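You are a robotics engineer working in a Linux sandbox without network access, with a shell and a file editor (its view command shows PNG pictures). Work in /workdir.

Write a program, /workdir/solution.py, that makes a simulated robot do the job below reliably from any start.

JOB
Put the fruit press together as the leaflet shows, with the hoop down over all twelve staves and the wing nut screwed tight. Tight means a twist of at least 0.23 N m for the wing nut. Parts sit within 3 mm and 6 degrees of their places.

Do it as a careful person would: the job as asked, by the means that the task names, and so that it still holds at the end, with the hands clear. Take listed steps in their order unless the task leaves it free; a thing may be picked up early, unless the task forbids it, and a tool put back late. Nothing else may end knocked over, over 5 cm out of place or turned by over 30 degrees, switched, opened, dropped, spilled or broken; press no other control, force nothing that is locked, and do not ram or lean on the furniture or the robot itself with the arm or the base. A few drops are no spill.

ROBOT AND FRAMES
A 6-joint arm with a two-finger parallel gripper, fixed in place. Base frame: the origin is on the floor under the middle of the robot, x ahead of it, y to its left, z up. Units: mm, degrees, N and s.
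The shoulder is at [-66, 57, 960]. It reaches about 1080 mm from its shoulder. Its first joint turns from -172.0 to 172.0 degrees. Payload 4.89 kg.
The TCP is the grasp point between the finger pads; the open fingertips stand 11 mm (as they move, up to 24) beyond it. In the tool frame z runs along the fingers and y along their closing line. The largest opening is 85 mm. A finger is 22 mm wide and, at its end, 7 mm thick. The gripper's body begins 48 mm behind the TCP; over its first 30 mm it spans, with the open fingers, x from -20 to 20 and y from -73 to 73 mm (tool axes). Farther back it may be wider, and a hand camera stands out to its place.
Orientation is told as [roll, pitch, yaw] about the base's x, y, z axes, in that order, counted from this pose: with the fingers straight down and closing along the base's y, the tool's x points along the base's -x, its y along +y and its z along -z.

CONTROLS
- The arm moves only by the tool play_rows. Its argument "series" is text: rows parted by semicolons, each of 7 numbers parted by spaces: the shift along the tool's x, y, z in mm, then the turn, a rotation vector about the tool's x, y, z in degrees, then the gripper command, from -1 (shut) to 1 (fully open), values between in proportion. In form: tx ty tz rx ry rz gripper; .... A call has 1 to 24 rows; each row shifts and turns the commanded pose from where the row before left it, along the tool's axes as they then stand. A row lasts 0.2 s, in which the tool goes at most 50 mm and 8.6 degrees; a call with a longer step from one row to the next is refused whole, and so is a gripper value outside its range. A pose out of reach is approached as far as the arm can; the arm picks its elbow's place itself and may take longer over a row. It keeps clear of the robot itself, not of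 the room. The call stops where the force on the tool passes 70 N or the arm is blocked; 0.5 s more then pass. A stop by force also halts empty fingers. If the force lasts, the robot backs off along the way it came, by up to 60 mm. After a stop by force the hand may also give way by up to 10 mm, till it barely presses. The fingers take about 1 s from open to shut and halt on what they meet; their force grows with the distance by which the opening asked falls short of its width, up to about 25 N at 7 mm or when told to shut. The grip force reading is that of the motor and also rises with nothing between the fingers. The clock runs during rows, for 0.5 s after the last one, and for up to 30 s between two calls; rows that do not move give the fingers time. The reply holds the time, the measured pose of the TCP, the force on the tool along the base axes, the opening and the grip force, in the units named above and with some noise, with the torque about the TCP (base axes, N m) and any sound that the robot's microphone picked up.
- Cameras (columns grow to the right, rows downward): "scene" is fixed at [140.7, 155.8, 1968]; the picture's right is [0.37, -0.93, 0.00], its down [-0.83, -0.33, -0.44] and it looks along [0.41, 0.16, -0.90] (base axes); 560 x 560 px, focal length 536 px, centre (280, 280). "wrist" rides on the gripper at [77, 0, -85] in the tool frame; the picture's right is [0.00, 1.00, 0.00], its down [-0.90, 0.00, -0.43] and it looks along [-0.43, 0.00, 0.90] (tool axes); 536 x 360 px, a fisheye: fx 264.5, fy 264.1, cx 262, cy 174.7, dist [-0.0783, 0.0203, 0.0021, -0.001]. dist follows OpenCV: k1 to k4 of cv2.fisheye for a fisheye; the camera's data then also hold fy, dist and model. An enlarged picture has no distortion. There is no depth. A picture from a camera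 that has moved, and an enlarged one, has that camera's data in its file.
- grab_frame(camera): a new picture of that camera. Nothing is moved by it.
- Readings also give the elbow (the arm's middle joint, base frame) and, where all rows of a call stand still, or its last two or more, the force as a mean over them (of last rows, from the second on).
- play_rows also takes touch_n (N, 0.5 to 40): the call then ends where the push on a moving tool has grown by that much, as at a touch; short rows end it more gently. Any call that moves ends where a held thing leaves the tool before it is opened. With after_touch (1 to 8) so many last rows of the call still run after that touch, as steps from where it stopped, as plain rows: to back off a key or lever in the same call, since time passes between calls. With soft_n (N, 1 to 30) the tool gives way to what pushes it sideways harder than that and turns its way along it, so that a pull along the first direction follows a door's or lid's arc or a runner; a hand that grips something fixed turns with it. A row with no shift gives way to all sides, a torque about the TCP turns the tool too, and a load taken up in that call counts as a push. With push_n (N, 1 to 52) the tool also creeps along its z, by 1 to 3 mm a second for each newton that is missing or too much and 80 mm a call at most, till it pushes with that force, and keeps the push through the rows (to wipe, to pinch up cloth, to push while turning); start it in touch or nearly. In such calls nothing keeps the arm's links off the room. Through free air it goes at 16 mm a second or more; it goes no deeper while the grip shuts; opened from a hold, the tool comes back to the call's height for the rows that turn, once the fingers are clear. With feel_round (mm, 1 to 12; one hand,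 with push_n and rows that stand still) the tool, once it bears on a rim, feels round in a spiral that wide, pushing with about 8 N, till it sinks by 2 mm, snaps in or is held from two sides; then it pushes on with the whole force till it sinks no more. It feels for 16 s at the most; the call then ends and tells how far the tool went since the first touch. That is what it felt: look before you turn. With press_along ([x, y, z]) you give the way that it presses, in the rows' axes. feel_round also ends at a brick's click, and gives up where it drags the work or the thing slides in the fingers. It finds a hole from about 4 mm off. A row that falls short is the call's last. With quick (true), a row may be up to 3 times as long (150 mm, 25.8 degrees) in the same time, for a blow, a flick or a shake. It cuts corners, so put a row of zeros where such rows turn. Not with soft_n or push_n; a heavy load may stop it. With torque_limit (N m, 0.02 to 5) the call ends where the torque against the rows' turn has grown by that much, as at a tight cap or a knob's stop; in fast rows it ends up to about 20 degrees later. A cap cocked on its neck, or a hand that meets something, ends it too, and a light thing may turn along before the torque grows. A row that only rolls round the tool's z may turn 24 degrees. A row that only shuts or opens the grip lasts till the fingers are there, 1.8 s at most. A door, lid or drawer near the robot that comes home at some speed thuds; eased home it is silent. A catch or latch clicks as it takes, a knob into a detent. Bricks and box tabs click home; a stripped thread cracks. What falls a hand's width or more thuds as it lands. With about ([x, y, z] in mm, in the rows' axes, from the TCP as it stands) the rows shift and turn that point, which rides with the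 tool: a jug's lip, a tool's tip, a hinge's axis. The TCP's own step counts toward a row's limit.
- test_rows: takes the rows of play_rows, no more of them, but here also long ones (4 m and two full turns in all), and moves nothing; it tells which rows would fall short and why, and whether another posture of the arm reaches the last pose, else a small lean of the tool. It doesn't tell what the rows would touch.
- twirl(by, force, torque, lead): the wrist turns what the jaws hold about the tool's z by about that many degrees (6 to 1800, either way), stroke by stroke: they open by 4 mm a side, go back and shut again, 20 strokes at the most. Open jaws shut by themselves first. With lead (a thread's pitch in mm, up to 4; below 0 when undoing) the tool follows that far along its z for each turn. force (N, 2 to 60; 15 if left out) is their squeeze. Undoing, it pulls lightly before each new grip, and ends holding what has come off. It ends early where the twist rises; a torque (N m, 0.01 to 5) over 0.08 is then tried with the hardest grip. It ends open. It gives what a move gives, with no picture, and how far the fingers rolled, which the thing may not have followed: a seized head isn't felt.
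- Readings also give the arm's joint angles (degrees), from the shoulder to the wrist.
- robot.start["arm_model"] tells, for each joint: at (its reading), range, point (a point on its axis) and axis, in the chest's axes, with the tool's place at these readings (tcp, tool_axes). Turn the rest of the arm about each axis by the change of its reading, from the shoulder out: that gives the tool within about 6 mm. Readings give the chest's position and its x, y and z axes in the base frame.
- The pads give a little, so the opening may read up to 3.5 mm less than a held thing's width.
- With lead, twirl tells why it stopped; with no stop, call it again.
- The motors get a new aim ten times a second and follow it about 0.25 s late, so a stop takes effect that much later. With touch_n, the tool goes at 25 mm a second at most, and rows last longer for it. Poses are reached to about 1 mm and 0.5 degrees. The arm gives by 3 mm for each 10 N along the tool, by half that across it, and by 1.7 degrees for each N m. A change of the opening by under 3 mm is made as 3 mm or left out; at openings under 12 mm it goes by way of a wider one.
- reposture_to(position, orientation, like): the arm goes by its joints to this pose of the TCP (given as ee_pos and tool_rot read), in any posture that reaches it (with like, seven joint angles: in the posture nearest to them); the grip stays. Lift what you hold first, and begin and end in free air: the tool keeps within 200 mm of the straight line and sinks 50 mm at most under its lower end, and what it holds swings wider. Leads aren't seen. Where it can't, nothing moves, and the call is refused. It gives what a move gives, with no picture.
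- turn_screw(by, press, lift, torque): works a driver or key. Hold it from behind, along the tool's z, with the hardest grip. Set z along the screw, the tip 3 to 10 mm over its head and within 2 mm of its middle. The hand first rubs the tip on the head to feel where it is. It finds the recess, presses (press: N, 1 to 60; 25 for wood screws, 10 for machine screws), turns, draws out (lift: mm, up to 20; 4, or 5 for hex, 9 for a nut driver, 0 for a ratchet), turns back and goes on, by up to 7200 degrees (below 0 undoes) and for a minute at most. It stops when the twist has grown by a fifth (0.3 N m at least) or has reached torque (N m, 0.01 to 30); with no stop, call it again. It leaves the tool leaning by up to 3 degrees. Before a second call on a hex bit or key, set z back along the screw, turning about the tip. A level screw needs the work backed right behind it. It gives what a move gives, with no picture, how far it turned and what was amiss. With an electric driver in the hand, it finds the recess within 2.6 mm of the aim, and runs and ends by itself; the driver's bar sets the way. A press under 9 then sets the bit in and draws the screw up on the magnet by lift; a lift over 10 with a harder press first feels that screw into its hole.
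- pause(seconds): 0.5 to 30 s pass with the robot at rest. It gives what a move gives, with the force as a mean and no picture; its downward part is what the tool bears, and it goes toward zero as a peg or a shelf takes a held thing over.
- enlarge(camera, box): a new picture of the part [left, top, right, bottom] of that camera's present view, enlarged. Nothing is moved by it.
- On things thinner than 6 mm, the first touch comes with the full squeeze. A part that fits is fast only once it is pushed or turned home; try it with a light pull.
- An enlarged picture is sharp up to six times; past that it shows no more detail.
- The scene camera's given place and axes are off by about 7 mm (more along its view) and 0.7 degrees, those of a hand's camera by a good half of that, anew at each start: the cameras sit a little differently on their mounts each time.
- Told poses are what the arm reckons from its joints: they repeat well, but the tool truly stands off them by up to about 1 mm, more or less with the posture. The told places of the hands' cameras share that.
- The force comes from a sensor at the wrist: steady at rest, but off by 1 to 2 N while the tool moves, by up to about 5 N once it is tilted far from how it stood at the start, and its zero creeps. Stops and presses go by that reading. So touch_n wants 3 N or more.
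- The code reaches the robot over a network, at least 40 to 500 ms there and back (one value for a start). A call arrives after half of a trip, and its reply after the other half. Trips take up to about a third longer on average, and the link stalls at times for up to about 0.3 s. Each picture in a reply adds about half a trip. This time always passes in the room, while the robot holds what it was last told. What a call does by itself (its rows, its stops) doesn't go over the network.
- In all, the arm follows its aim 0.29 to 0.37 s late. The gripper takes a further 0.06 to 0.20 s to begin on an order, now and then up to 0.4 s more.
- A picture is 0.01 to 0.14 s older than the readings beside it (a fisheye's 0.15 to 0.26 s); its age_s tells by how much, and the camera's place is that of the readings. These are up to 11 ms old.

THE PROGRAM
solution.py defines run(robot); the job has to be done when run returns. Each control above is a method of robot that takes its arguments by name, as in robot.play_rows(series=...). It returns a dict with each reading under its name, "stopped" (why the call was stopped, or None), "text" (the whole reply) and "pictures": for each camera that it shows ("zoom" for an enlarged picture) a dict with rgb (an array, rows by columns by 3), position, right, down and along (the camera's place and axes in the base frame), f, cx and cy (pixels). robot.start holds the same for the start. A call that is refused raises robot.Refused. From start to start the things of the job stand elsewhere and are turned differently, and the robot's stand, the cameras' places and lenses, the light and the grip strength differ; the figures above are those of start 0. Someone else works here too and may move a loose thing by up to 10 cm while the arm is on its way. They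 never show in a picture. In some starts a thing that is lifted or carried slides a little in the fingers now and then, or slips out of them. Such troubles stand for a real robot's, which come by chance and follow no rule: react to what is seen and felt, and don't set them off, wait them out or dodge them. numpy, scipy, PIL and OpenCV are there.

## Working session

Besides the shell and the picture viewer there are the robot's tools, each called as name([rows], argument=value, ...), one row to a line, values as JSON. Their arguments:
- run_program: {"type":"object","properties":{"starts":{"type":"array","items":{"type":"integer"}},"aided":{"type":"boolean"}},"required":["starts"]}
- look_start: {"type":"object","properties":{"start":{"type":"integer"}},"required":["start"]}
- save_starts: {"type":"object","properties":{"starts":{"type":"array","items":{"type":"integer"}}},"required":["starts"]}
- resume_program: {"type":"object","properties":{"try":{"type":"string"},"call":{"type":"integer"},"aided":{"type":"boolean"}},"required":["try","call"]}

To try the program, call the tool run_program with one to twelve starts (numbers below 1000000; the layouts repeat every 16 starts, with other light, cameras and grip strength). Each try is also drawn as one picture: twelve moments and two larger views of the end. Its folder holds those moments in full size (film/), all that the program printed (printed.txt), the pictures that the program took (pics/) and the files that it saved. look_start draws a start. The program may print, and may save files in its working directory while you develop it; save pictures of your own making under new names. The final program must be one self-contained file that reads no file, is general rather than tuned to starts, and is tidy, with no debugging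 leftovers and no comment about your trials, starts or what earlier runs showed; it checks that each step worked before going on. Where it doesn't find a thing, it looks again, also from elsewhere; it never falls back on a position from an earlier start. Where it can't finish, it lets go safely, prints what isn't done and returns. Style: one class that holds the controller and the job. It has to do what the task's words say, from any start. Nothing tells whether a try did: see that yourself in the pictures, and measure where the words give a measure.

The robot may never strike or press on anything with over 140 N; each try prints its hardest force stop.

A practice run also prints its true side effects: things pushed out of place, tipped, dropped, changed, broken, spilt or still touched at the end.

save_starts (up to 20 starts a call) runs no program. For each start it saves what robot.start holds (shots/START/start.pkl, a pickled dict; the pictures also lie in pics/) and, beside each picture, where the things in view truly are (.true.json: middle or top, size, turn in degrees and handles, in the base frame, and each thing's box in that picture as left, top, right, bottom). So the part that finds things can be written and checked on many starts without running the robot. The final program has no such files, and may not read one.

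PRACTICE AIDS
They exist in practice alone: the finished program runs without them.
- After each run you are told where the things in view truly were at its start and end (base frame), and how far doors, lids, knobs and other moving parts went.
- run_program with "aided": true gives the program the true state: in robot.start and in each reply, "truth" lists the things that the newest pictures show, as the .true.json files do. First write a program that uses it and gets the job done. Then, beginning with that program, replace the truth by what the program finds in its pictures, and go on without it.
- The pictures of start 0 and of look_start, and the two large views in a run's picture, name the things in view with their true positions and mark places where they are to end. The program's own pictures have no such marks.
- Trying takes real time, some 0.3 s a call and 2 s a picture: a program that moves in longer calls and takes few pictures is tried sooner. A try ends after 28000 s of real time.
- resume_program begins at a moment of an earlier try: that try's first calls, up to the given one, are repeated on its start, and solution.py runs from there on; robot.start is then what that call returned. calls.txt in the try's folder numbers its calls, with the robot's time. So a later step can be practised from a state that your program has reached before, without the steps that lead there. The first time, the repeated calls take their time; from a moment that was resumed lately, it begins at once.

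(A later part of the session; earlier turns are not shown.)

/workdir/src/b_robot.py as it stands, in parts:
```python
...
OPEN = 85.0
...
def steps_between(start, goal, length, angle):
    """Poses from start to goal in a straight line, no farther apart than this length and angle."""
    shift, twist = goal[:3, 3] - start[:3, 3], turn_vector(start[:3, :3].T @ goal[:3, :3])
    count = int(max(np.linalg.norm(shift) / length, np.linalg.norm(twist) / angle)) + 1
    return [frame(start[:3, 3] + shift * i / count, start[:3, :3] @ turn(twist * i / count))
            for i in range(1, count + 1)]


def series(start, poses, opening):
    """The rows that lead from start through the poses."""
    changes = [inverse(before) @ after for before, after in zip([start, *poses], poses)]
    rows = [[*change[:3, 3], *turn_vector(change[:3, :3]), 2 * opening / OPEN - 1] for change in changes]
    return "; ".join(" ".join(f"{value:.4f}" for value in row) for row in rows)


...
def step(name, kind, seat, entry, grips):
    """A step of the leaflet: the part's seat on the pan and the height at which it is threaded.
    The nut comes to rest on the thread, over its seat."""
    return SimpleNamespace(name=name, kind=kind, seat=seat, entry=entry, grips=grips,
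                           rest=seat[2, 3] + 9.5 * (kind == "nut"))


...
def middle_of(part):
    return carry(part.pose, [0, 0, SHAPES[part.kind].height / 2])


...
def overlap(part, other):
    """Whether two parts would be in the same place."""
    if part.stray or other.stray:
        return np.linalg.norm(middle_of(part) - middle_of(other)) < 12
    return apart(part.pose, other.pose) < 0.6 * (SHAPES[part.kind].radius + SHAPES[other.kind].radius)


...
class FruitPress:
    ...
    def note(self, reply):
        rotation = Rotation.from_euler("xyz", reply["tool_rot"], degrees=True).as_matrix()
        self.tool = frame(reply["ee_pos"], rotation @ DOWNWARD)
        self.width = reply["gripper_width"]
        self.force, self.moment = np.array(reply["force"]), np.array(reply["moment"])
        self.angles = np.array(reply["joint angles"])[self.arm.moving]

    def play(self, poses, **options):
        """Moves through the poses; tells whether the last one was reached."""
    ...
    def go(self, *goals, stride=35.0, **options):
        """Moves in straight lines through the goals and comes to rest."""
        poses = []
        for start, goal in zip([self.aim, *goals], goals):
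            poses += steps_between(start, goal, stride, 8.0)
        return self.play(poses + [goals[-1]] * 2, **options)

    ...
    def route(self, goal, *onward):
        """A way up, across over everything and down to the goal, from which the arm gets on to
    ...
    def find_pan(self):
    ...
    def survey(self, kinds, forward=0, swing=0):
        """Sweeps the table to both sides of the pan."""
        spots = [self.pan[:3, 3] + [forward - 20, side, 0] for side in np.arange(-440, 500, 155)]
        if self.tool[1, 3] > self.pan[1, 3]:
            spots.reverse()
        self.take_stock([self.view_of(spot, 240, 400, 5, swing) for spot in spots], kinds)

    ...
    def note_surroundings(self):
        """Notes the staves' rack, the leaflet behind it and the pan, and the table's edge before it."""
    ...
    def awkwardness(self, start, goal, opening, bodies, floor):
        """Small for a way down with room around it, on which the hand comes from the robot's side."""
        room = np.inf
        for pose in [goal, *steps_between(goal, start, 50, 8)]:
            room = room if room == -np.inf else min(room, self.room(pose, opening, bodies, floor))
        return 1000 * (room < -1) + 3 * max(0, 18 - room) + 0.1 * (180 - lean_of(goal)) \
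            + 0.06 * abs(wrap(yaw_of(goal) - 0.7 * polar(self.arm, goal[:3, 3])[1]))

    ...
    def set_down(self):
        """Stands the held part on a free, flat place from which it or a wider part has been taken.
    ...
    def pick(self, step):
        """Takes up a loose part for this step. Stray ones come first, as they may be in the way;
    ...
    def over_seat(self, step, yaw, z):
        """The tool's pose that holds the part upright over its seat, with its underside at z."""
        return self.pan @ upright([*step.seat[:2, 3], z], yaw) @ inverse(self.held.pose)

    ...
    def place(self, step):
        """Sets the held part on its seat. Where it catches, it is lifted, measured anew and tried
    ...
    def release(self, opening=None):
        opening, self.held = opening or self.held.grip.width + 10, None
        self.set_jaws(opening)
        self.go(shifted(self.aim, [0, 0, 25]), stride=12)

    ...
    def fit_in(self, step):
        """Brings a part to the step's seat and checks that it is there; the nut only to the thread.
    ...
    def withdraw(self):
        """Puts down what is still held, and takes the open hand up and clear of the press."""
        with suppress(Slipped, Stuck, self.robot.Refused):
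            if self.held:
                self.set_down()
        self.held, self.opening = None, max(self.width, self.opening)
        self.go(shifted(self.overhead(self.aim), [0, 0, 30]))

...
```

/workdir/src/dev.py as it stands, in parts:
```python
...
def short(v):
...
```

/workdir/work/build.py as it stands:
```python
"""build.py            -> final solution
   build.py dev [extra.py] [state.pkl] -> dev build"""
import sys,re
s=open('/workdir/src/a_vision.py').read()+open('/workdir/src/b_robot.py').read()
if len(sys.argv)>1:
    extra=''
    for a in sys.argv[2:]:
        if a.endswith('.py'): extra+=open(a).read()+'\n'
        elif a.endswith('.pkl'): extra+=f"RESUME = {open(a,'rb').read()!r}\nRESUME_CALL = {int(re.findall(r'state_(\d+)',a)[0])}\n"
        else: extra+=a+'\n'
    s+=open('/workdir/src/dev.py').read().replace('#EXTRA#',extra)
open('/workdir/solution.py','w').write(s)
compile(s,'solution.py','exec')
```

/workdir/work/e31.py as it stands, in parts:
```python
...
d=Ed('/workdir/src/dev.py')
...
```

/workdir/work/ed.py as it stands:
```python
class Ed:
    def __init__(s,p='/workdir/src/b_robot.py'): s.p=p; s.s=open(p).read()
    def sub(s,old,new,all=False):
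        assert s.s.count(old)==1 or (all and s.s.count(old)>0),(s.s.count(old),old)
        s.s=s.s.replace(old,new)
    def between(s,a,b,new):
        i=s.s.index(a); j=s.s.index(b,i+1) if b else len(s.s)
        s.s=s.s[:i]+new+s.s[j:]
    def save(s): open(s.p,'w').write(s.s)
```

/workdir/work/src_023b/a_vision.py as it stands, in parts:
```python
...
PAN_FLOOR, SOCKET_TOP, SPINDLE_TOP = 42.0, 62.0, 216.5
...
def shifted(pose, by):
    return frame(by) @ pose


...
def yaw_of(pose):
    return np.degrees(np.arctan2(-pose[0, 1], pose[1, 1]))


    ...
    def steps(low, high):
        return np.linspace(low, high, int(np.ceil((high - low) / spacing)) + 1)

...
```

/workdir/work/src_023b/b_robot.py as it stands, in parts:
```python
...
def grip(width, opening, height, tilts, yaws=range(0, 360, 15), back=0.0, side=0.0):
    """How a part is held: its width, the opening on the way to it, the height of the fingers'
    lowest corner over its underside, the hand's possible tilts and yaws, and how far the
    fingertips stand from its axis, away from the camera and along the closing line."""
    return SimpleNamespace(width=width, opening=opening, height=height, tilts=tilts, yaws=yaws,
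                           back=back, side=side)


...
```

```bash
cd /workdir/work && cat > e32.py <<'EOF'
from ed import Ed
e=Ed()
e.sub('''        self.go(shifted(goals[chosen], [0, 0, 6]), touch_n=5)
        self.play([shifted(goals[chosen], [0, 0, z]) for z in np.arange(5, -16, -1.5)], touch_n=4)
''','''        if self.go(shifted(goals[chosen], [0, 0, 6]), touch_n=5):
            self.play([shifted(goals[chosen], [0, 0, z]) for z in np.arange(5, -16, -1.5)], touch_n=4)
''')
e.sub('''            doubt = sum(ghost.kind == part.kind and overlap(ghost, part) for ghost in self.ghosts)
            if part.score > least + 0.12 * doubt and''','''            doubt = sum(np.linalg.norm(middle_of(ghost) - middle_of(part)) < 8 for ghost in self.ghosts)
            if part.score > least + 0.06 * doubt and''')
e.sub('''                failures = sum(abs(goal[:3, 1] @ failed[:3, 1]) > 0.9 for failed in part.balked) \\
                    + sum(np.abs(goal - failed).max() < 8 and goal[:3, 2] @ failed[:3, 2] > 0.9
                          for failed in part.balked)
''','''                failures = sum((np.abs(np.diag(goal.T @ failed))[1:3] > [0.9, 0.98]).sum() for failed in part.balked)
''')
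e.sub('''                self.held = None
                raise Slipped''','''                self.held, self.opening = None, self.held.grip.opening
                raise Slipped''')
e.sub('''            try:
                self.pick(step)
                if not self.place(step):
                    self.set_down()
                    continue
                self.release()
            except Slipped:
                self.opening = OPEN
''','''            with suppress(Slipped):
                self.pick(step)
                if not self.place(step):
                    self.set_down()
                    continue
                self.release()
''')
e.save()
EOF
python e32.py && cat > inject.py <<'EOF'
# deliberate drops during the carry, to practise the recovery
def inject(d, chance, last):
    rng = np.random.default_rng(int(abs(d.tool[0,3]*100)) + SEED)
    bring = d.bring; done = set()
    def dropping(st):
        if st.name not in done and rng.random() < chance.get(st.kind, 0):
            done.add(st.name)
            bodies, seat = d.bodies()[len(d.seated) + 1:], st.seat[2, 3]
            yaws = yaw_of(st.seat) + np.array([0, 180]) if st.kind == 'stave' else np.arange(0, 360, 30)
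            yaws = sorted(yaws, key=lambda yaw: d.awkwardness(d.over_seat(st, yaw, st.entry + 20), d.over_seat(st, yaw, seat), d.held.grip.opening, bodies, d.level))
            way = d.route(d.over_seat(st, yaws[0], SPINDLE_TOP + 25))
            if way:
                poses = []
                for a, b in zip([d.aim, *way], way): poses += steps_between(a, b, 40, 8)
                k = int(rng.integers(0, len(poses)))
                first = max(k - 6, 0)
                if first: d.play(poses[:first])
                tail = poses[k + 1:k + 3] or [poses[k]] * 2
                opening = d.held.grip.opening
                text = series(d.aim, poses[first:k + 1], 0) + '; ' + series(poses[k], tail, opening)
                d.held = None; d.opening = opening
                r = d.robot.play_rows(series=text); d.note(r); d.aim = d.tool if r['stopped'] else tail[-1]
                print(f'#{d.robot.n} DROP', st.name, k, len(poses), short(d.tool), r.get('heard'))
                raise Slipped
        done.add(st.name)
        return bring(st)
    d.bring = dropping
    state = d.state
    d.state = lambda: {k: v for k, v in state().items() if not callable(v)}
    hunt = d.hunt
    def hunting(place):
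        hunt(place)
        T = [t for t in d.robot.last.get('truth') or [] if t['tilt'] > 3 or 'stave' not in t['name'] or min(abs(t['centre'][2] - 962), abs(t['centre'][2] - 994)) > 2]
        print('   TRUTH', [(t['name'].split()[-1], t['centre'], t['tilt']) for t in T if t['tilt'] > 3 or ('stave' in t['name']) or d.steps[len(d.seated)].kind in t['name']])
    d.hunt = hunting
    if d.pan is None:
        d.find_pan(); d.survey(dict.fromkeys(step.kind for step in d.steps)); d.note_surroundings()
    try:
        for st in d.steps[len(d.seated):last]: d.fit_in(st)
        print('ALL DONE')
    except Stuck as e: print('STUCK', e)
    d.withdraw()
EOF
cat inject.py > inj_a.py; echo "SEED=1
MAIN = lambda d: inject(d, {'stave': 0.45}, 14)" >> inj_a.py; cd ..; python work/build.py dev work/inj_a.py
```

```text
(no output)
```

run_program(starts=[201,202,204,206,211,215], aided=true)

```text
start 201: the program ran to its end; ended at 1674 s after 724 calls; force stops 0; side effects: none; picture: runs/024_start201/film.png
truly, at the start (base frame, mm): fruit press pan middle [546.0, 300.0, 1008.0], turned -90.0 degrees; beech stave middle [458.0, 663.0, 962.0], turned -90.0 degrees; beech stave middle [458.0, 606.0, 962.0], turned -90.0 degrees; beech stave middle [459.0, 549.0, 962.0], turned -90.0 degrees; beech stave middle [518.0, 663.0, 962.0], turned -90.0 degrees; beech stave middle [518.0, 606.0, 962.0], turned -90.0 degrees; beech stave middle [519.0, 549.0, 962.0], turned -90.0 degrees; beech stave middle [578.0, 664.0, 962.0], turned -90.0 degrees; beech stave middle [578.0, 607.0, 962.0], turned -90.0 degrees; beech stave middle [579.0, 550.0, 962.0], turned -90.0 degrees; beech stave middle [638.0, 664.0, 962.0], turned -90.0 degrees; beech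 stave middle [638.0, 607.0, 962.0], turned -90.0 degrees; beech stave middle [639.0, 550.0, 962.0], turned -90.0 degrees; strainer disc middle [464.0, 94.0, 919.0], turned -90.0 degrees; pressing ram middle [425.0, -63.0, 955.0], turned 78.0 degrees; basket hoop middle [621.0, -19.0, 924.0], turned -90.0 degrees
truly, at the end (base frame, mm): fruit press pan middle [546.0, 300.0, 1008.0], turned -90.0 degrees; beech stave middle [540.0, 390.0, 905.0], turned -162.0 degrees; beech stave middle [611.0, 270.0, 994.0], turned -119.0 degrees; beech stave middle [558.0, 238.0, 994.0], turned -180.0 degrees; beech stave middle [526.0, 354.0, 994.0], turned -149.0 degrees; beech stave middle [610.0, 332.0, 994.0], turned 121.0 degrees; beech stave middle [589.0, 247.0, 994.0], turned -149.0 degrees; beech stave middle [495.0, 300.0, 994.0], turned -89.0 degrees; beech stave middle [588.0, 354.0, 994.0], turned 150.0 degrees; beech stave middle [619.0, 301.0, 994.0], turned -89.0 degrees; beech stave middle [504.0, 269.0, 994.0], turned -59.0 degrees; beech stave middle [503.0, 331.0, 994.0], turned -120.0 degrees; beech stave middle [557.0, 363.0, 994.0], turned -179.0 degrees; pressing ram middle [557.0, 299.0, 990.0], turned 88.0 degrees; basket hoop middle [621.0, -19.0, 924.0], turned -90.0 degrees; round pressing block middle [662.0, 119.0, 919.0], turned -89.0 degrees
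admit  | of [0.41, 0.38, 0.36, 0.35, 0.31, 0.31]
    #710 hunt([ 575.3  658.9 1169.6]) = None
   TRUTH [('stave', [540.0, 390.0, 905.0], 90), ('stave', [610.0, 332.0, 994.0], 180), ('stave', [589.0, 247.0, 994.0], 180), ('stave', [504.0, 269.0, 994.0], 180), ('stave', [557.0, 363.0, 994.0], 180)]
    #710 t1639 real1596 > hunt([ 616.9  489.7 1246.1])
      #723 track_pan(view174) = True  pan<557.5,300.4,898.2 y-179.6 l0.0> s[0.82]
        admit stave<743.0,406.4,969.8 y90.3 l89.9>s0.52 | of [0.52, 0.45, 0.4, 0.38, 0.33, 0.33]
    #723 hunt([ 616.9  489.7 1246.1]) = None
   TRUTH [('stave', [540.0, 390.0, 905.0], 90), ('stave', [610.0, 332.0, 994.0], 180), ('stave', [589.0, 247.0, 994.0], 180), ('stave', [504.0, 269.0, 994.0], 180), ('stave', [557.0, 363.0, 994.0], 180)]
      #723 rate stave<743.0,406.4,969.8 y90.3 l89.9>s0.52 NONE
      #723 travel = None
    #723 take(stave<743.0,406.4,969.8 y90.3 l89.9>s0.52,[ns,ns,ns,ns,ns,ns,..]) = False
      #723 rate stave<743.0,406.4,969.8 y90.3 l89.9>s0.52 NONE
      #723 travel = None
    #723 take(stave<743.0,406.4,969.8 y90.3 l89.9>s0.52,[ns,ns,ns,ns,ns,ns,..]) = False
      #723 rate stave<743.0,406.4,969.8 y90.3 l89.9>s0.52 NONE
      #723 travel = None
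    #723 take(stave<743.0,406.4,969.8 y90.3 l89.9>s0.52,[ns,ns,ns,ns,ns,ns,..]) = False
      #723 rate stave<743.0,406.4,969.8 y90.3 l89.9>s0.52 NONE
      #723 travel = None
    #723 take(stave<743.0,406.4,969.8 y90.3 l89.9>s0.52,[ns,ns,ns,ns,ns,ns,..]) = False
      #723 rate stave<743.0,406.4,969.8 y90.3 l89.9>s0.52 NONE
      #723 travel = None
    #723 take(stave<743.0,406.4,969.8 y90.3 l89.9>s0.52,[ns,ns,ns,ns,ns,ns,..]) = False
      #723 rate stave<743.0,406.4,969.8 y90.3 l89.9>s0.52 NONE
      #723 travel = None
    #723 take(stave<743.0,406.4,969.8 y90.3 l89.9>s0.52,[ns,ns,ns,ns,ns,ns,..]) = False
      #723 rate stave<743.0,406.4,969.8 y90.3 l89.9>s0.52 NONE
      #723 travel = None
    #723 take(stave<743.0,406.4,969.8 y90.3 l89.9>s0.52,[ns,ns,ns,ns,ns,ns,..]) = False
      #723 rate stave<743.0,406.4,969.8 y90.3 l89.9>s0.52 NONE
      #723 travel = None
    #723 take(stave<743.0,406.4,969.8 y90.3 l89.9>s0.52,[ns,ns,ns,ns,ns,ns,..]) = False
      #723 rate stave<743.0,406.4,969.8 y90.3 l89.9>s0.52 NONE
      #723 travel = None
    #723 take(stave<743.0,406.4,969.8 y90.3 l89.9>s0.52,[ns,ns,ns,ns,ns,ns,..]) = False
STUCK the stave 12 could not be taken up
#724 withdraw() = None
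END real 1622.7861261367798 sim 1673.5 calls 724 pics 176 min j1 -49.5

start 202: the program ran to its end; ended at 1754 s after 813 calls; force stops 0; side effects: press stave on the floor; picture: runs/024_start202/film.png
truly, at the start (base frame, mm): fruit press pan middle [400.0, 232.0, 1008.0], turned 0.0 degrees; beech stave middle [365.0, 612.0, 962.0], turned -90.0 degrees; beech stave middle [365.0, 555.0, 962.0], turned -90.0 degrees; beech stave middle [365.0, 498.0, 962.0], turned -90.0 degrees; beech stave middle [425.0, 612.0, 962.0], turned -90.0 degrees; beech stave middle [425.0, 555.0, 962.0], turned -90.0 degrees; beech stave middle [425.0, 498.0, 962.0], turned -90.0 degrees; beech stave middle [485.0, 612.0, 962.0], turned -90.0 degrees; beech stave middle [485.0, 555.0, 962.0], turned -90.0 degrees; beech stave middle [485.0, 498.0, 962.0], turned -90.0 degrees; beech stave middle [545.0, 612.0, 962.0], turned -90.0 degrees; beech stave middle [545.0, 555.0, 962.0], turned -90.0 degrees; beech stave middle [545.0, 498.0, 962.0], turned -90.0 degrees; strainer disc middle [367.0, 43.0, 919.0], turned -90.0 degrees; pressing ram middle [367.0, -93.0, 955.0], turned -90.0 degrees; basket hoop middle [523.0, -71.0, 924.0], turned -90.0 degrees
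truly, at the end (base frame, mm): fruit press pan middle [400.0, 232.0, 1008.0], turned 0.0 degrees; beech stave middle [400.0, 305.0, 994.0], turned -179.0 degrees; beech stave middle [454.0, 274.0, 994.0], turned 121.0 degrees; beech stave middle [462.0, 244.0, 994.0], turned -89.0 degrees; beech stave middle [339.0, 243.0, 994.0], turned -90.0 degrees; beech stave middle [417.0, 553.0, 962.0], turned -88.0 degrees; beech stave middle [418.0, 499.0, 962.0], turned -88.0 degrees; beech stave middle [158.0, 324.0, 13.0], turned -46.0 degrees; beech stave middle [347.0, 212.0, 995.0], turned -60.0 degrees; beech stave middle [431.0, 297.0, 994.0], turned 150.0 degrees; beech stave middle [346.0, 274.0, 994.0], turned -120.0 degrees; beech stave middle [370.0, 189.0, 994.0], turned 150.0 degrees; beech stave middle [369.0, 296.0, 994.0], turned -149.0 degrees; pressing ram middle [400.0, 244.0, 990.0], turned -14.0 degrees; basket hoop middle [523.0, -71.0, 924.0], turned -90.0 degrees; round pressing block middle [565.0, 66.0, 919.0], turned -90.0 degrees
e
    #793 take(stave<599.2,409.6,900.5 y1.3 l90.0>s0.43,[ns,ns,ns,ns,ns,ns,..]) = False
      #793 rate stave<536.4,556.1,907.2 y-89.3 l0.1>s0.49 n2 cost 6 w10 o28 <536.2,550.7,1014.1 y90.7 l25.0> room 29.3 0.0s
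      remeasure stave <536.4,556.1,907.2 y-89.3 l0.1> -> <536.3,556.1,907.2 y-89.2 l0.1> = True near 0.58 view185
      #800 grasp(stave<536.3,556.1,907.2 y-89.2 l0.1>s0.49,ns) = True w9.9
    #800 take(stave<536.3,556.1,907.2 y-89.2 l0.1>s0.49,[ns,ns]) = True
  #800 pick(stave 9) = None
  #800 t1724 real1785 > place(stave 9)
    #803 bring(stave 9) = 240.00
    #804 measure_held() = None s[0.72,0.72,0.37,0.34,0.24] moved<-0.9,-0.8,-2.7 y-0.1 l0.5>[-0.   0.5 -0.1] w9.9
    #805 track_pan(view187) = True  pan<399.4,243.9,898.7 y-89.7 l0.0> s[0.74]
      #807 t1744 play{'touch_n': 5} n16 ok=False <365.2,192.5,1048.1 y-29.7 l24.7> err[ 0.5  0.8 13.5][-0.1  0.4 -0. ] F[ 0.5 -1.1  0.7] M[0.17 -0.03 0.09] w9.9
    #807 lower(stave 9,240.00,[0,0]) = True gap-1.4
  #807 place(stave 9) = True
    #812 track_pan(view188) = True  pan<399.2,244.2,898.8 y-89.7 l0.0> s[0.70]
  #812 locate(stave 9) = stave<368.5,190.3,940.8 y-29.7 l0.5>s0.62 s0.62 rel<0.0,-0.1,0.0 y0.0 l0.5>
#812 fit_in(stave 9) = <368.5,190.3,940.8 y-29.7 l0.5>
#812 t1752 real1813 > fit_in(stave 10)
  #812 t1752 real1813 > pick(stave 10)
      #812 rate stave<599.2,409.6,900.5 y1.3 l90.0>s0.43 NONE
      #812 travel = None
    #812 take(stave<599.2,409.6,900.5 y1.3 l90.0>s0.43,[ns,ns,ns,ns,ns,ns,..]) = False
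      #812 rate stave<599.2,409.6,900.5 y1.3 l90.0>s0.43 NONE
      #812 travel = None
    #812 take(stave<599.2,409.6,900.5 y1.3 l90.0>s0.43,[ns,ns,ns,ns,ns,ns,..]) = False
      #812 rate stave<599.2,409.6,900.5 y1.3 l90.0>s0.43 NONE
      #812 travel = None
    #812 take(stave<599.2,409.6,900.5 y1.3 l90.0>s0.43,[ns,ns,ns,ns,ns,ns,..]) = False
      #812 rate stave<599.2,409.6,900.5 y1.3 l90.0>s0.43 NONE
      #812 travel = None
    #812 take(stave<599.2,409.6,900.5 y1.3 l90.0>s0.43,[ns,ns,ns,ns,ns,ns,..]) = False
      #812 rate stave<599.2,409.6,900.5 y1.3 l90.0>s0.43 NONE
      #812 travel = None
    #812 take(stave<599.2,409.6,900.5 y1.3 l90.0>s0.43,[ns,ns,ns,ns,ns,ns,..]) = False
      #812 rate stave<599.2,409.6,900.5 y1.3 l90.0>s0.43 NONE
      #812 travel = None
    #812 take(stave<599.2,409.6,900.5 y1.3 l90.0>s0.43,[ns,ns,ns,ns,ns,ns,..]) = False
STUCK the stave 10 could not be taken up
#813 withdraw() = None
END real 1813.7420094013214 sim 1754.1 calls 813 pics 189 min j1 -47.4

start 204: the program ran to its end; ended at 768 s after 375 calls; force stops 0; side effects: none; picture: runs/024_start204/film.png
truly, at the start (base frame, mm): fruit press pan middle [520.0, 257.0, 1008.0], turned -93.0 degrees; beech stave middle [465.0, 612.0, 962.0], turned -90.0 degrees; beech stave middle [465.0, 555.0, 962.0], turned -90.0 degrees; beech stave middle [465.0, 498.0, 962.0], turned -90.0 degrees; beech stave middle [525.0, 612.0, 962.0], turned -90.0 degrees; beech stave middle [525.0, 555.0, 962.0], turned -90.0 degrees; beech stave middle [525.0, 498.0, 962.0], turned -90.0 degrees; beech stave middle [585.0, 612.0, 962.0], turned -90.0 degrees; beech stave middle [585.0, 555.0, 962.0], turned -90.0 degrees; beech stave middle [585.0, 498.0,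 962.0], turned -90.0 degrees; beech stave middle [645.0, 612.0, 962.0], turned -90.0 degrees; beech stave middle [645.0, 555.0, 962.0], turned -90.0 degrees; beech stave middle [645.0, 498.0, 962.0], turned -90.0 degrees; strainer disc middle [422.0, 52.0, 919.0], turned -19.0 degrees; pressing ram middle [440.0, -128.0, 955.0], turned -13.0 degrees; basket hoop middle [623.0, -71.0, 924.0], turned -90.0 degrees
truly, at the end (base frame, mm): fruit press pan middle [520.0, 257.0, 1008.0], turned -93.0 degrees; beech stave middle [585.0, 285.0, 994.0], turned 117.0 degrees; beech stave middle [582.0, 223.0, 994.0], turned -123.0 degrees; beech stave middle [527.0, 195.0, 994.0], turned 177.0 degrees; beech stave middle [521.0, 608.0, 962.0], turned -90.0 degrees; beech stave middle [592.0, 254.0, 994.0], turned -93.0 degrees; beech stave middle [559.0, 202.0, 994.0], turned -152.0 degrees; beech stave middle [533.0, 319.0, 995.0], turned 177.0 degrees; beech stave middle [564.0, 309.0, 994.0], turned 147.0 degrees; beech stave middle [688.0, 333.0, 905.0], turned -176.0 degrees; beech stave middle [642.0, 612.0, 962.0], turned -90.0 degrees; beech stave middle [642.0, 555.0, 962.0], turned -90.0 degrees; beech stave middle [642.0, 498.0, 963.0], turned -90.0 degrees; pressing ram middle [531.0, 257.0, 990.0], turned 28.0 degrees; basket hoop middle [623.0, -71.0, 924.0], turned -90.0 degrees; round pressing block middle [665.0, 67.0, 919.0], turned -90.0 degrees
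2.7 l89.7> -> <690.4,282.2,903.4 y138.0 l89.5> = True near 0.75 view87
        #359 t727 play{'touch_n': 5} n5 ok=False <687.5,311.2,953.4 y93.9 l45.5> err[-0.5 -1.  28.9][-0.3 -0.   0. ] F[-1.7  3.6  1.3] M[-0.48 0.09 0.03] w39.5
      #360 grasp(stave<690.4,282.2,903.4 y138.0 l89.5>s0.57,ns) = False w39.5
    #360 take(stave<690.4,282.2,903.4 y138.0 l89.5>s0.57,[ns,ns,ns,ns,ns,ns,..]) = False
      #360 rate stave<690.4,282.2,903.4 y138.0 l89.5>s0.57 n40 cost 1596 w26 o40 <683.6,373.6,926.3 y-85.9 l14.5> room -44.8 0.7s
      remeasure stave <690.4,282.2,903.4 y138.0 l89.5> -> <690.4,282.2,903.4 y136.8 l89.5> = True near 0.61 view88
        #366 t745 play{'touch_n': 5} n5 ok=False <682.6,374.9,935.1 y-85.8 l14.2> err[-1.1  1.3  8.9][-0.1 -0.3  0.2] F[-1.7 -1.6 -0.6] M[0.18 0.01 0.02] w39.5
      #367 grasp(stave<690.4,282.2,903.4 y136.8 l89.5>s0.57,ns) = False w39.5
    #367 take(stave<690.4,282.2,903.4 y136.8 l89.5>s0.57,[ns,ns,ns,ns,ns,ns,..]) = False
      #367 rate stave<690.4,282.2,903.4 y136.8 l89.5>s0.57 n40 cost 1649 w26 o40 <683.3,378.3,926.5 y94.1 l29.5> room -46.0 0.8s
      remeasure stave <690.4,282.2,903.4 y136.8 l89.5> -> <690.4,282.3,903.4 y127.4 l89.5> = True near 0.60 view89
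        #373 t764 play{'touch_n': 5} n5 ok=False <683.2,378.7,937.3 y94.1 l29.4> err[ 0.   0.4 10.8][-0.2  0.1 -0.1] F[-1.3 -3.1 -0.5] M[0.36 -0.04 0.06] w39.5
      #374 grasp(stave<690.4,282.3,903.4 y127.4 l89.5>s0.57,ns) = False w39.5
    #374 take(stave<690.4,282.3,903.4 y127.4 l89.5>s0.57,[ns,ns,ns,ns,ns,ns,..]) = False
      #374 rate stave<634.6,479.6,912.5 y-89.5 l89.7>s0.44 NONE
      #374 travel = None
    #374 take(stave<634.6,479.6,912.5 y-89.5 l89.7>s0.44,[ns,ns,ns,ns,ns,ns,..]) = False
      #374 rate stave<634.6,479.6,912.5 y-89.5 l89.7>s0.44 NONE
      #374 travel = None
    #374 take(stave<634.6,479.6,912.5 y-89.5 l89.7>s0.44,[ns,ns,ns,ns,ns,ns,..]) = False
      #374 rate stave<634.6,479.6,912.5 y-89.5 l89.7>s0.44 NONE
      #374 travel = None
    #374 take(stave<634.6,479.6,912.5 y-89.5 l89.7>s0.44,[ns,ns,ns,ns,ns,ns,..]) = False
STUCK the stave 8 could not be taken up
      REACH ['out of reach, approached as far as the arm can: row 5 (row 5: joint 3 at its end (1 is at the shoulder); short by 9.0 mm and 0.0 degrees)']
  #375 t768 play n7 ok=False <682.0,377.2,1184.4 y94.2 l29.5> err[ 0.2 -1.  -8.4][-0.1 -0.   0.2] F[-1.2 -2.9 -0.7] M[0.29 -0.15 0.09] w85.1
#375 withdraw() = None
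END real 858.906325340271 sim 768.2 calls 375 pics 90 min j1 -48.7

start 206: the program ran to its end; ended at 1229 s after 617 calls; force stops 0; side effects: none; picture: runs/024_start206/film.png
truly, at the start (base frame, mm): fruit press pan middle [498.0, 187.0, 1008.0], turned -97.0 degrees; beech stave middle [402.0, 551.0, 962.0], turned -89.0 degrees; beech stave middle [403.0, 494.0, 962.0], turned -89.0 degrees; beech stave middle [404.0, 437.0, 962.0], turned -89.0 degrees; beech stave middle [462.0, 552.0, 962.0], turned -89.0 degrees; beech stave middle [463.0, 495.0, 962.0], turned -89.0 degrees; beech stave middle [464.0, 438.0, 962.0], turned -89.0 degrees; beech stave middle [522.0, 554.0, 962.0], turned -89.0 degrees; beech stave middle [523.0, 497.0, 962.0], turned -89.0 degrees; beech stave middle [524.0, 440.0, 962.0], turned -89.0 degrees; beech stave middle [582.0, 555.0, 962.0], turned -89.0 degrees; beech stave middle [583.0, 498.0, 962.0], turned -89.0 degrees; beech stave middle [584.0, 441.0, 962.0], turned -89.0 degrees; strainer disc middle [398.0, -25.0, 919.0], turned -145.0 degrees; pressing ram middle [429.0, -204.0, 955.0], turned -174.0 degrees; basket hoop middle [574.0, -129.0, 924.0], turned -89.0 degrees
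truly, at the end (base frame, mm): fruit press pan middle [498.0, 187.0, 1008.0], turned -97.0 degrees; beech stave middle [566.0, 209.0, 994.0], turned 113.0 degrees; beech stave middle [501.0, 124.0, 994.0], turned 173.0 degrees; beech stave middle [460.0, 552.0, 962.0], turned -90.0 degrees; beech stave middle [558.0, 148.0, 994.0], turned -127.0 degrees; beech stave middle [532.0, 128.0, 994.0], turned -157.0 degrees; beech stave middle [485.0, 243.0, 994.0], turned -157.0 degrees; beech stave middle [546.0, 234.0, 994.0], turned 143.0 degrees; beech stave middle [571.0, 178.0, 994.0], turned 83.0 degrees; beech stave middle [517.0, 247.0, 994.0], turned 173.0 degrees; beech stave middle [582.0, 497.0, 962.0], turned -89.0 degrees; beech stave middle [583.0, 440.0, 962.0], turned -89.0 degrees; strainer disc middle [509.0, 186.0, 951.0], turned -180.0 degrees; pressing ram middle [508.0, 185.0, 990.0], turned -136.0 degrees; basket hoop middle [574.0, -129.0, 924.0], turned -89.0 degrees; round pressing block middle [613.0, 10.0, 919.0], turned -89.0 degrees
view(stave<429.6,-202.7,909.5 y-121.5 l0.0>s1.00) = True
      #598 rate stave<429.6,-202.7,909.5 y-121.5 l0.0>s1.00 n2 cost 7 w10 o28 <426.8,-207.3,1016.3 y58.5 l25.0> room 89.4 0.0s
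      remeasure stave <429.6,-202.7,909.5 y-121.5 l0.0> -> <430.0,-203.0,909.5 y-120.6 l0.0> = True near 0.70 view147
      #605 grasp(stave<430.0,-203.0,909.5 y-120.6 l0.0>s1.00,ns) = True w10.1
    #605 take(stave<430.0,-203.0,909.5 y-120.6 l0.0>s1.00,[ns,ns]) = True
  #605 pick(stave 8) = None
  #605 t1203 real1275 > place(stave 8)
    #607 bring(stave 8) = 30.00
    #608 measure_held() = None s[0.82,0.63,0.37,0.30,0.28] moved<-0.0,-0.1,0.1 y-0.1 l0.2>[ 0.2  0.  -0.1] w10.1
    #609 track_pan(view149) = True  pan<508.7,185.9,899.6 y172.5 l0.0> s[0.75]
      #611 t1221 play{'touch_n': 5} n16 ok=False <479.2,240.8,1048.1 y22.7 l25.1> err[-0.5  0.1 14.8][-0.  0.  0.] F[-0.6  0.9 -0.8] M[-0.08 -0.42 -0.12] w10.1
    #611 lower(stave 8,30.00,[0,0]) = True gap-0.2
  #611 place(stave 8) = True
    #616 track_pan(view150) = True  pan<508.9,185.8,899.6 y172.6 l0.0> s[0.73]
  #616 locate(stave 8) = stave<484.9,243.1,941.6 y-157.4 l0.6>s0.64 s0.64 rel<0.1,-0.1,0.0 y0.0 l0.6>
#616 fit_in(stave 8) = <484.9,243.1,941.6 y-157.4 l0.6>
#616 t1228 real1299 > fit_in(stave 9)
  #616 t1228 real1299 > pick(stave 9)
      #616 rate stave<523.0,428.3,902.7 y-89.2 l89.9>s0.55 NONE
      #616 travel = None
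    #616 take(stave<523.0,428.3,902.7 y-89.2 l89.9>s0.55,[ns,ns,ns,ns,ns,ns,..]) = False
      #616 rate stave<523.0,428.3,902.7 y-89.2 l89.9>s0.55 NONE
      #616 travel = None
    #616 take(stave<523.0,428.3,902.7 y-89.2 l89.9>s0.55,[ns,ns,ns,ns,ns,ns,..]) = False
      #616 rate stave<523.0,428.3,902.7 y-89.2 l89.9>s0.55 NONE
      #616 travel = None
    #616 take(stave<523.0,428.3,902.7 y-89.2 l89.9>s0.55,[ns,ns,ns,ns,ns,ns,..]) = False
      #616 rate stave<523.0,428.3,902.7 y-89.2 l89.9>s0.55 NONE
      #616 travel = None
    #616 take(stave<523.0,428.3,902.7 y-89.2 l89.9>s0.55,[ns,ns,ns,ns,ns,ns,..]) = False
      #616 rate stave<523.0,428.3,902.7 y-89.2 l89.9>s0.55 NONE
      #616 travel = None
    #616 take(stave<523.0,428.3,902.7 y-89.2 l89.9>s0.55,[ns,ns,ns,ns,ns,ns,..]) = False
      #616 rate stave<523.0,428.3,902.7 y-89.2 l89.9>s0.55 NONE
      #616 travel = None
    #616 take(stave<523.0,428.3,902.7 y-89.2 l89.9>s0.55,[ns,ns,ns,ns,ns,ns,..]) = False
STUCK the stave 9 could not be taken up
#617 withdraw() = None
END real 1300.1231808662415 sim 1229.3 calls 617 pics 151 min j1 -85.1

start 211: the program ran to its end; ended at 1266 s after 620 calls; force stops 0; side effects: none; picture: runs/024_start211/film.png
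truly, at the start (base frame, mm): fruit press pan middle [455.0, 350.0, 1008.0], turned -90.0 degrees; beech stave middle [365.0, 712.0, 962.0], turned -90.0 degrees; beech stave middle [365.0, 655.0, 962.0], turned -90.0 degrees; beech stave middle [365.0, 598.0, 962.0], turned -90.0 degrees; beech stave middle [425.0, 712.0, 962.0], turned -90.0 degrees; beech stave middle [425.0, 655.0, 962.0], turned -90.0 degrees; beech stave middle [425.0, 598.0, 962.0], turned -90.0 degrees; beech stave middle [485.0, 712.0, 962.0], turned -90.0 degrees; beech stave middle [485.0, 655.0, 962.0], turned -90.0 degrees; beech stave middle [485.0, 598.0, 962.0], turned -90.0 degrees; beech stave middle [545.0, 712.0, 962.0], turned -90.0 degrees; beech stave middle [545.0, 655.0, 962.0], turned -90.0 degrees; beech stave middle [545.0, 598.0, 962.0], turned -90.0 degrees; strainer disc middle [343.0, 162.0, 919.0], turned -157.0 degrees; pressing ram middle [338.0, -25.0, 955.0], turned -19.0 degrees; basket hoop middle [523.0, 29.0, 924.0], turned -90.0 degrees
truly, at the end (base frame, mm): fruit press pan middle [455.0, 350.0, 1008.0], turned -90.0 degrees; beech stave middle [466.0, 412.0, 994.0], turned -179.0 degrees; beech stave middle [520.0, 319.0, 994.0], turned -121.0 degrees; beech stave middle [466.0, 288.0, 994.0], turned -180.0 degrees; beech stave middle [412.0, 381.0, 994.0], turned -120.0 degrees; beech stave middle [520.0, 381.0, 994.0], turned 121.0 degrees; beech stave middle [497.0, 296.0, 994.0], turned -150.0 degrees; beech stave middle [412.0, 319.0, 994.0], turned 120.0 degrees; beech stave middle [435.0, 404.0, 994.0], turned -150.0 degrees; beech stave middle [528.0, 350.0, 994.0], turned -90.0 degrees; beech stave middle [435.0, 296.0, 994.0], turned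 150.0 degrees; beech stave middle [404.0, 350.0, 994.0], turned -89.0 degrees; beech stave middle [497.0, 404.0, 994.0], turned -30.0 degrees; pressing ram middle [467.0, 350.0, 990.0], turned 11.0 degrees; basket hoop middle [523.0, 29.0, 924.0], turned -90.0 degrees; round pressing block middle [546.0, 156.0, 919.0], turned 95.0 degrees
1,899.6 y180.0 l0.0> s[0.75]
  #571 locate(stave 12) = None
  #571 t1163 real1220 > hunt([ 492.6  442.3 1266.9])
    #583 track_pan(view133) = True  pan<466.8,349.2,899.5 y179.7 l0.0> s[0.79]
      admit stave<477.9,476.6,912.2 y-163.1 l89.8>s0.54 | of [0.54, 0.39, 0.37, 0.35, 0.32, 0.3]
  #583 hunt([ 492.6  442.3 1266.9]) = None
   TRUTH [('stave', [435.0, 404.0, 994.0], 180), ('stave', [528.0, 350.0, 994.0], 180), ('stave', [426.0, 462.0, 913.0], 90)]
  #583 t1179 real1236 > pick(stave 12)
      #583 rate stave<477.9,476.6,912.2 y-163.1 l89.8>s0.54 n28 cost 75 w10 o17 <390.1,449.8,944.0 y16.9 l14.8> room -0.9 0.5s
      remeasure stave <477.9,476.6,912.2 y-163.1 l89.8> -> <478.0,476.6,912.2 y-163.2 l89.9> = True near 0.80 view135
      #591 grasp(stave<478.0,476.6,912.2 y-163.2 l89.9>s0.54,ns) = True w10.0
    #591 take(stave<478.0,476.6,912.2 y-163.2 l89.9>s0.54,[ns,ns,ns,ns,ns,ns,..]) = True
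    #591 t1205 real1255 > set_down()
      #596 t1217 play{'touch_n': 4} n14 ok=False <367.3,-26.0,1002.4 y-0.2 l75.6> err[-1.9 -0.6 15. ][ 0.1 -0.2 -0.2] F[-1.9  1.3 -3.8] M[0.01 0.53 0.05] w10.0
    #598 set_down() = stave<336.3,-25.7,909.8 y179.8 l0.0>s1.00
    #601 review(stave<338.6,-25.1,909.2 y179.7 l0.0>s1.00) = True
      #601 rate stave<338.6,-25.1,909.2 y179.7 l0.0>s1.00 n2 cost 3 w10 o28 <333.2,-25.1,1016.1 y-0.3 l25.0> room 116.8 0.0s
      remeasure stave <338.6,-25.1,909.2 y179.7 l0.0> -> <338.6,-25.1,909.2 y179.9 l0.0> = True near 0.73 view137
      #608 grasp(stave<338.6,-25.1,909.2 y179.9 l0.0>s1.00,ns) = True w10.0
    #608 take(stave<338.6,-25.1,909.2 y179.9 l0.0>s1.00,[ns,ns]) = True
  #608 pick(stave 12) = None
  #608 t1239 real1283 > place(stave 12)
    #610 bring(stave 12) = 330.00
    #611 measure_held() = None s[0.85,0.67,0.42,0.29,0.24] moved<-0.7,-0.6,0.1 y-0.1 l0.4>[ 0.   0.4 -0.1] w10.0
    #612 track_pan(view139) = True  pan<467.1,348.8,899.5 y179.7 l0.0> s[0.76]
      #614 t1257 play{'touch_n': 5} n16 ok=False <431.7,298.0,1049.0 y-30.1 l24.7> err[ 0.4  0.4 15.2][-0.1  0.   0.1] F[0.5 0.  2.4] M[0.12 0.16 -0.03] w10.0
    #614 lower(stave 12,330.00,[0,0]) = True gap0.2
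  #614 place(stave 12) = True
    #619 track_pan(view140) = True  pan<467.3,349.5,899.2 y179.8 l0.0> s[0.68]
  #619 locate(stave 12) = stave<436.0,295.8,941.2 y-30.2 l0.4>s0.80 s0.80 rel<-0.0,-0.1,0.0 y0.0 l0.4>
#619 fit_in(stave 12) = <436.0,295.8,941.2 y-30.2 l0.4>
ALL DONE
#620 withdraw() = None
END real 1307.7049221992493 sim 1266.4 calls 620 pics 141 min j1 -67.9

start 215: the program ran to its end; ended at 1910 s after 956 calls; force stops 0; side effects: none; picture: runs/024_start215/film.png
truly, at the start (base frame, mm): fruit press pan middle [417.0, 181.0, 1008.0], turned -86.0 degrees; beech stave middle [315.0, 562.0, 962.0], turned -90.0 degrees; beech stave middle [315.0, 505.0, 962.0], turned -90.0 degrees; beech stave middle [315.0, 448.0, 962.0], turned -90.0 degrees; beech stave middle [375.0, 562.0, 962.0], turned -90.0 degrees; beech stave middle [375.0, 505.0, 962.0], turned -90.0 degrees; beech stave middle [375.0, 448.0, 962.0], turned -90.0 degrees; beech stave middle [435.0, 562.0, 962.0], turned -90.0 degrees; beech stave middle [435.0, 505.0, 962.0], turned -90.0 degrees; beech stave middle [435.0, 448.0, 962.0], turned -90.0 degrees; beech stave middle [495.0, 562.0, 962.0], turned -90.0 degrees; beech stave middle [495.0, 505.0, 962.0], turned -90.0 degrees; beech stave middle [495.0, 448.0, 962.0], turned -90.0 degrees; strainer disc middle [315.0, -24.0, 919.0], turned -90.0 degrees; pressing ram middle [316.0, -166.0, 955.0], turned -19.0 degrees; basket hoop middle [473.0, -121.0, 924.0], turned -90.0 degrees
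truly, at the end (base frame, mm): fruit press pan middle [418.0, 181.0, 1008.0], turned -86.0 degrees; beech stave middle [491.0, 185.0, 994.0], turned -86.0 degrees; beech stave middle [463.0, 130.0, 994.0], turned 33.0 degrees; beech stave middle [316.0, -168.0, 962.0], turned 0.0 degrees; beech stave middle [395.0, 233.0, 994.0], turned -146.0 degrees; beech stave middle [373.0, 505.0, 962.0], turned -90.0 degrees; beech stave middle [433.0, 120.0, 994.0], turned -177.0 degrees; beech stave middle [316.0, -24.0, 962.0], turned -31.0 degrees; beech stave middle [456.0, 237.0, 994.0], turned 153.0 degrees; beech stave middle [484.0, 154.0, 994.0], turned -117.0 degrees; beech stave middle [313.0, -26.0, 1067.0], turned 59.0 degrees; beech stave middle [425.0, 244.0, 994.0], turned -177.0 degrees; beech stave middle [481.0, 216.0, 994.0], turned 123.0 degrees; pressing ram middle [429.0, 181.0, 990.0], turned 91.0 degrees; basket hoop middle [473.0, -121.0, 924.0], turned -90.0 degrees; round pressing block middle [515.0, 17.0, 919.0], turned -90.0 degrees
= True
      #943 rate stave<315.5,-168.4,907.7 y179.6 l0.0>s1.00 NONE
      #943 travel = None
    #943 take(stave<315.5,-168.4,907.7 y179.6 l0.0>s1.00,[ns,ns]) = False
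    #946 review(stave<315.6,-168.4,907.7 y179.4 l0.0>s1.00) = True
      #946 rate stave<315.6,-168.4,907.7 y179.4 l0.0>s1.00 NONE
      #946 travel = None
    #946 take(stave<315.6,-168.4,907.7 y179.4 l0.0>s1.00,[ns,ns]) = False
    #949 review(stave<315.5,-168.4,907.7 y179.5 l0.0>s1.00) = True
      #949 rate stave<315.5,-168.4,907.7 y179.5 l0.0>s1.00 NONE
      #949 travel = None
    #949 take(stave<315.5,-168.4,907.7 y179.5 l0.0>s1.00,[ns,ns]) = False
    #952 review(stave<315.5,-168.4,907.7 y179.3 l0.0>s1.00) = True
      #952 rate stave<315.5,-168.4,907.7 y179.3 l0.0>s1.00 NONE
      #952 travel = None
    #952 take(stave<315.5,-168.4,907.7 y179.3 l0.0>s1.00,[ns,ns]) = False
    #955 review(stave<315.6,-168.4,907.7 y179.4 l0.0>s1.00) = True
      #955 rate stave<315.6,-168.4,907.7 y179.4 l0.0>s1.00 NONE
      #955 travel = None
    #955 take(stave<315.6,-168.4,907.7 y179.4 l0.0>s1.00,[ns,ns]) = False
STUCK the stave 9 could not be taken up
Traceback (most recent call last):
  File "solution.py", line 1605, in run
    MAIN(d)
    ~~~~^^^
  File "solution.py", line 1590, in <lambda>
    MAIN = lambda d: inject(d, {'stave': 0.45}, 14)
                     ~~~~~~^^^^^^^^^^^^^^^^^^^^^^^^
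  File "solution.py", line 1588, in inject
    d.withdraw()
    ~~~~~~~~~~^^
  File "solution.py", line 1526, in method
    try: r = inner(s, *a, **k)
             ~~~~~^^^^^^^^^^^^
  File "solution.py", line 1418, in withdraw
    self.go(shifted(self.overhead(self.aim), [0, 0, 30]))
    ~~~~~~~^^^^^^^^^^^^^^^^^^^^^^^^^^^^^^^^^^^^^^^^^^^^^^
  File "solution.py", line 796, in go
    return self.play(poses + [goals[-1]] * 2, **options)
           ~~~~~~~~~^^^^^^^^^^^^^^^^^^^^^^^^^^^^^^^^^^^^
  File "solution.py", line 1480, in play
    ok = super().play(poses, **o)
  File "solution.py", line 778, in play
    reply = self.robot.play_rows(series=series(self.aim, batch, self.opening), **options)
  File "solution.py", line 1465, in call
    r = getattr(s.r, name)(**kw); s.last = r; s.t = r.get('time', s.t)
Refused: 1.0047 is not a number from -1 to 1

END real 1843.3987612724304 sim 1909.3 calls 956 pics 224 min j1 -41.1
```

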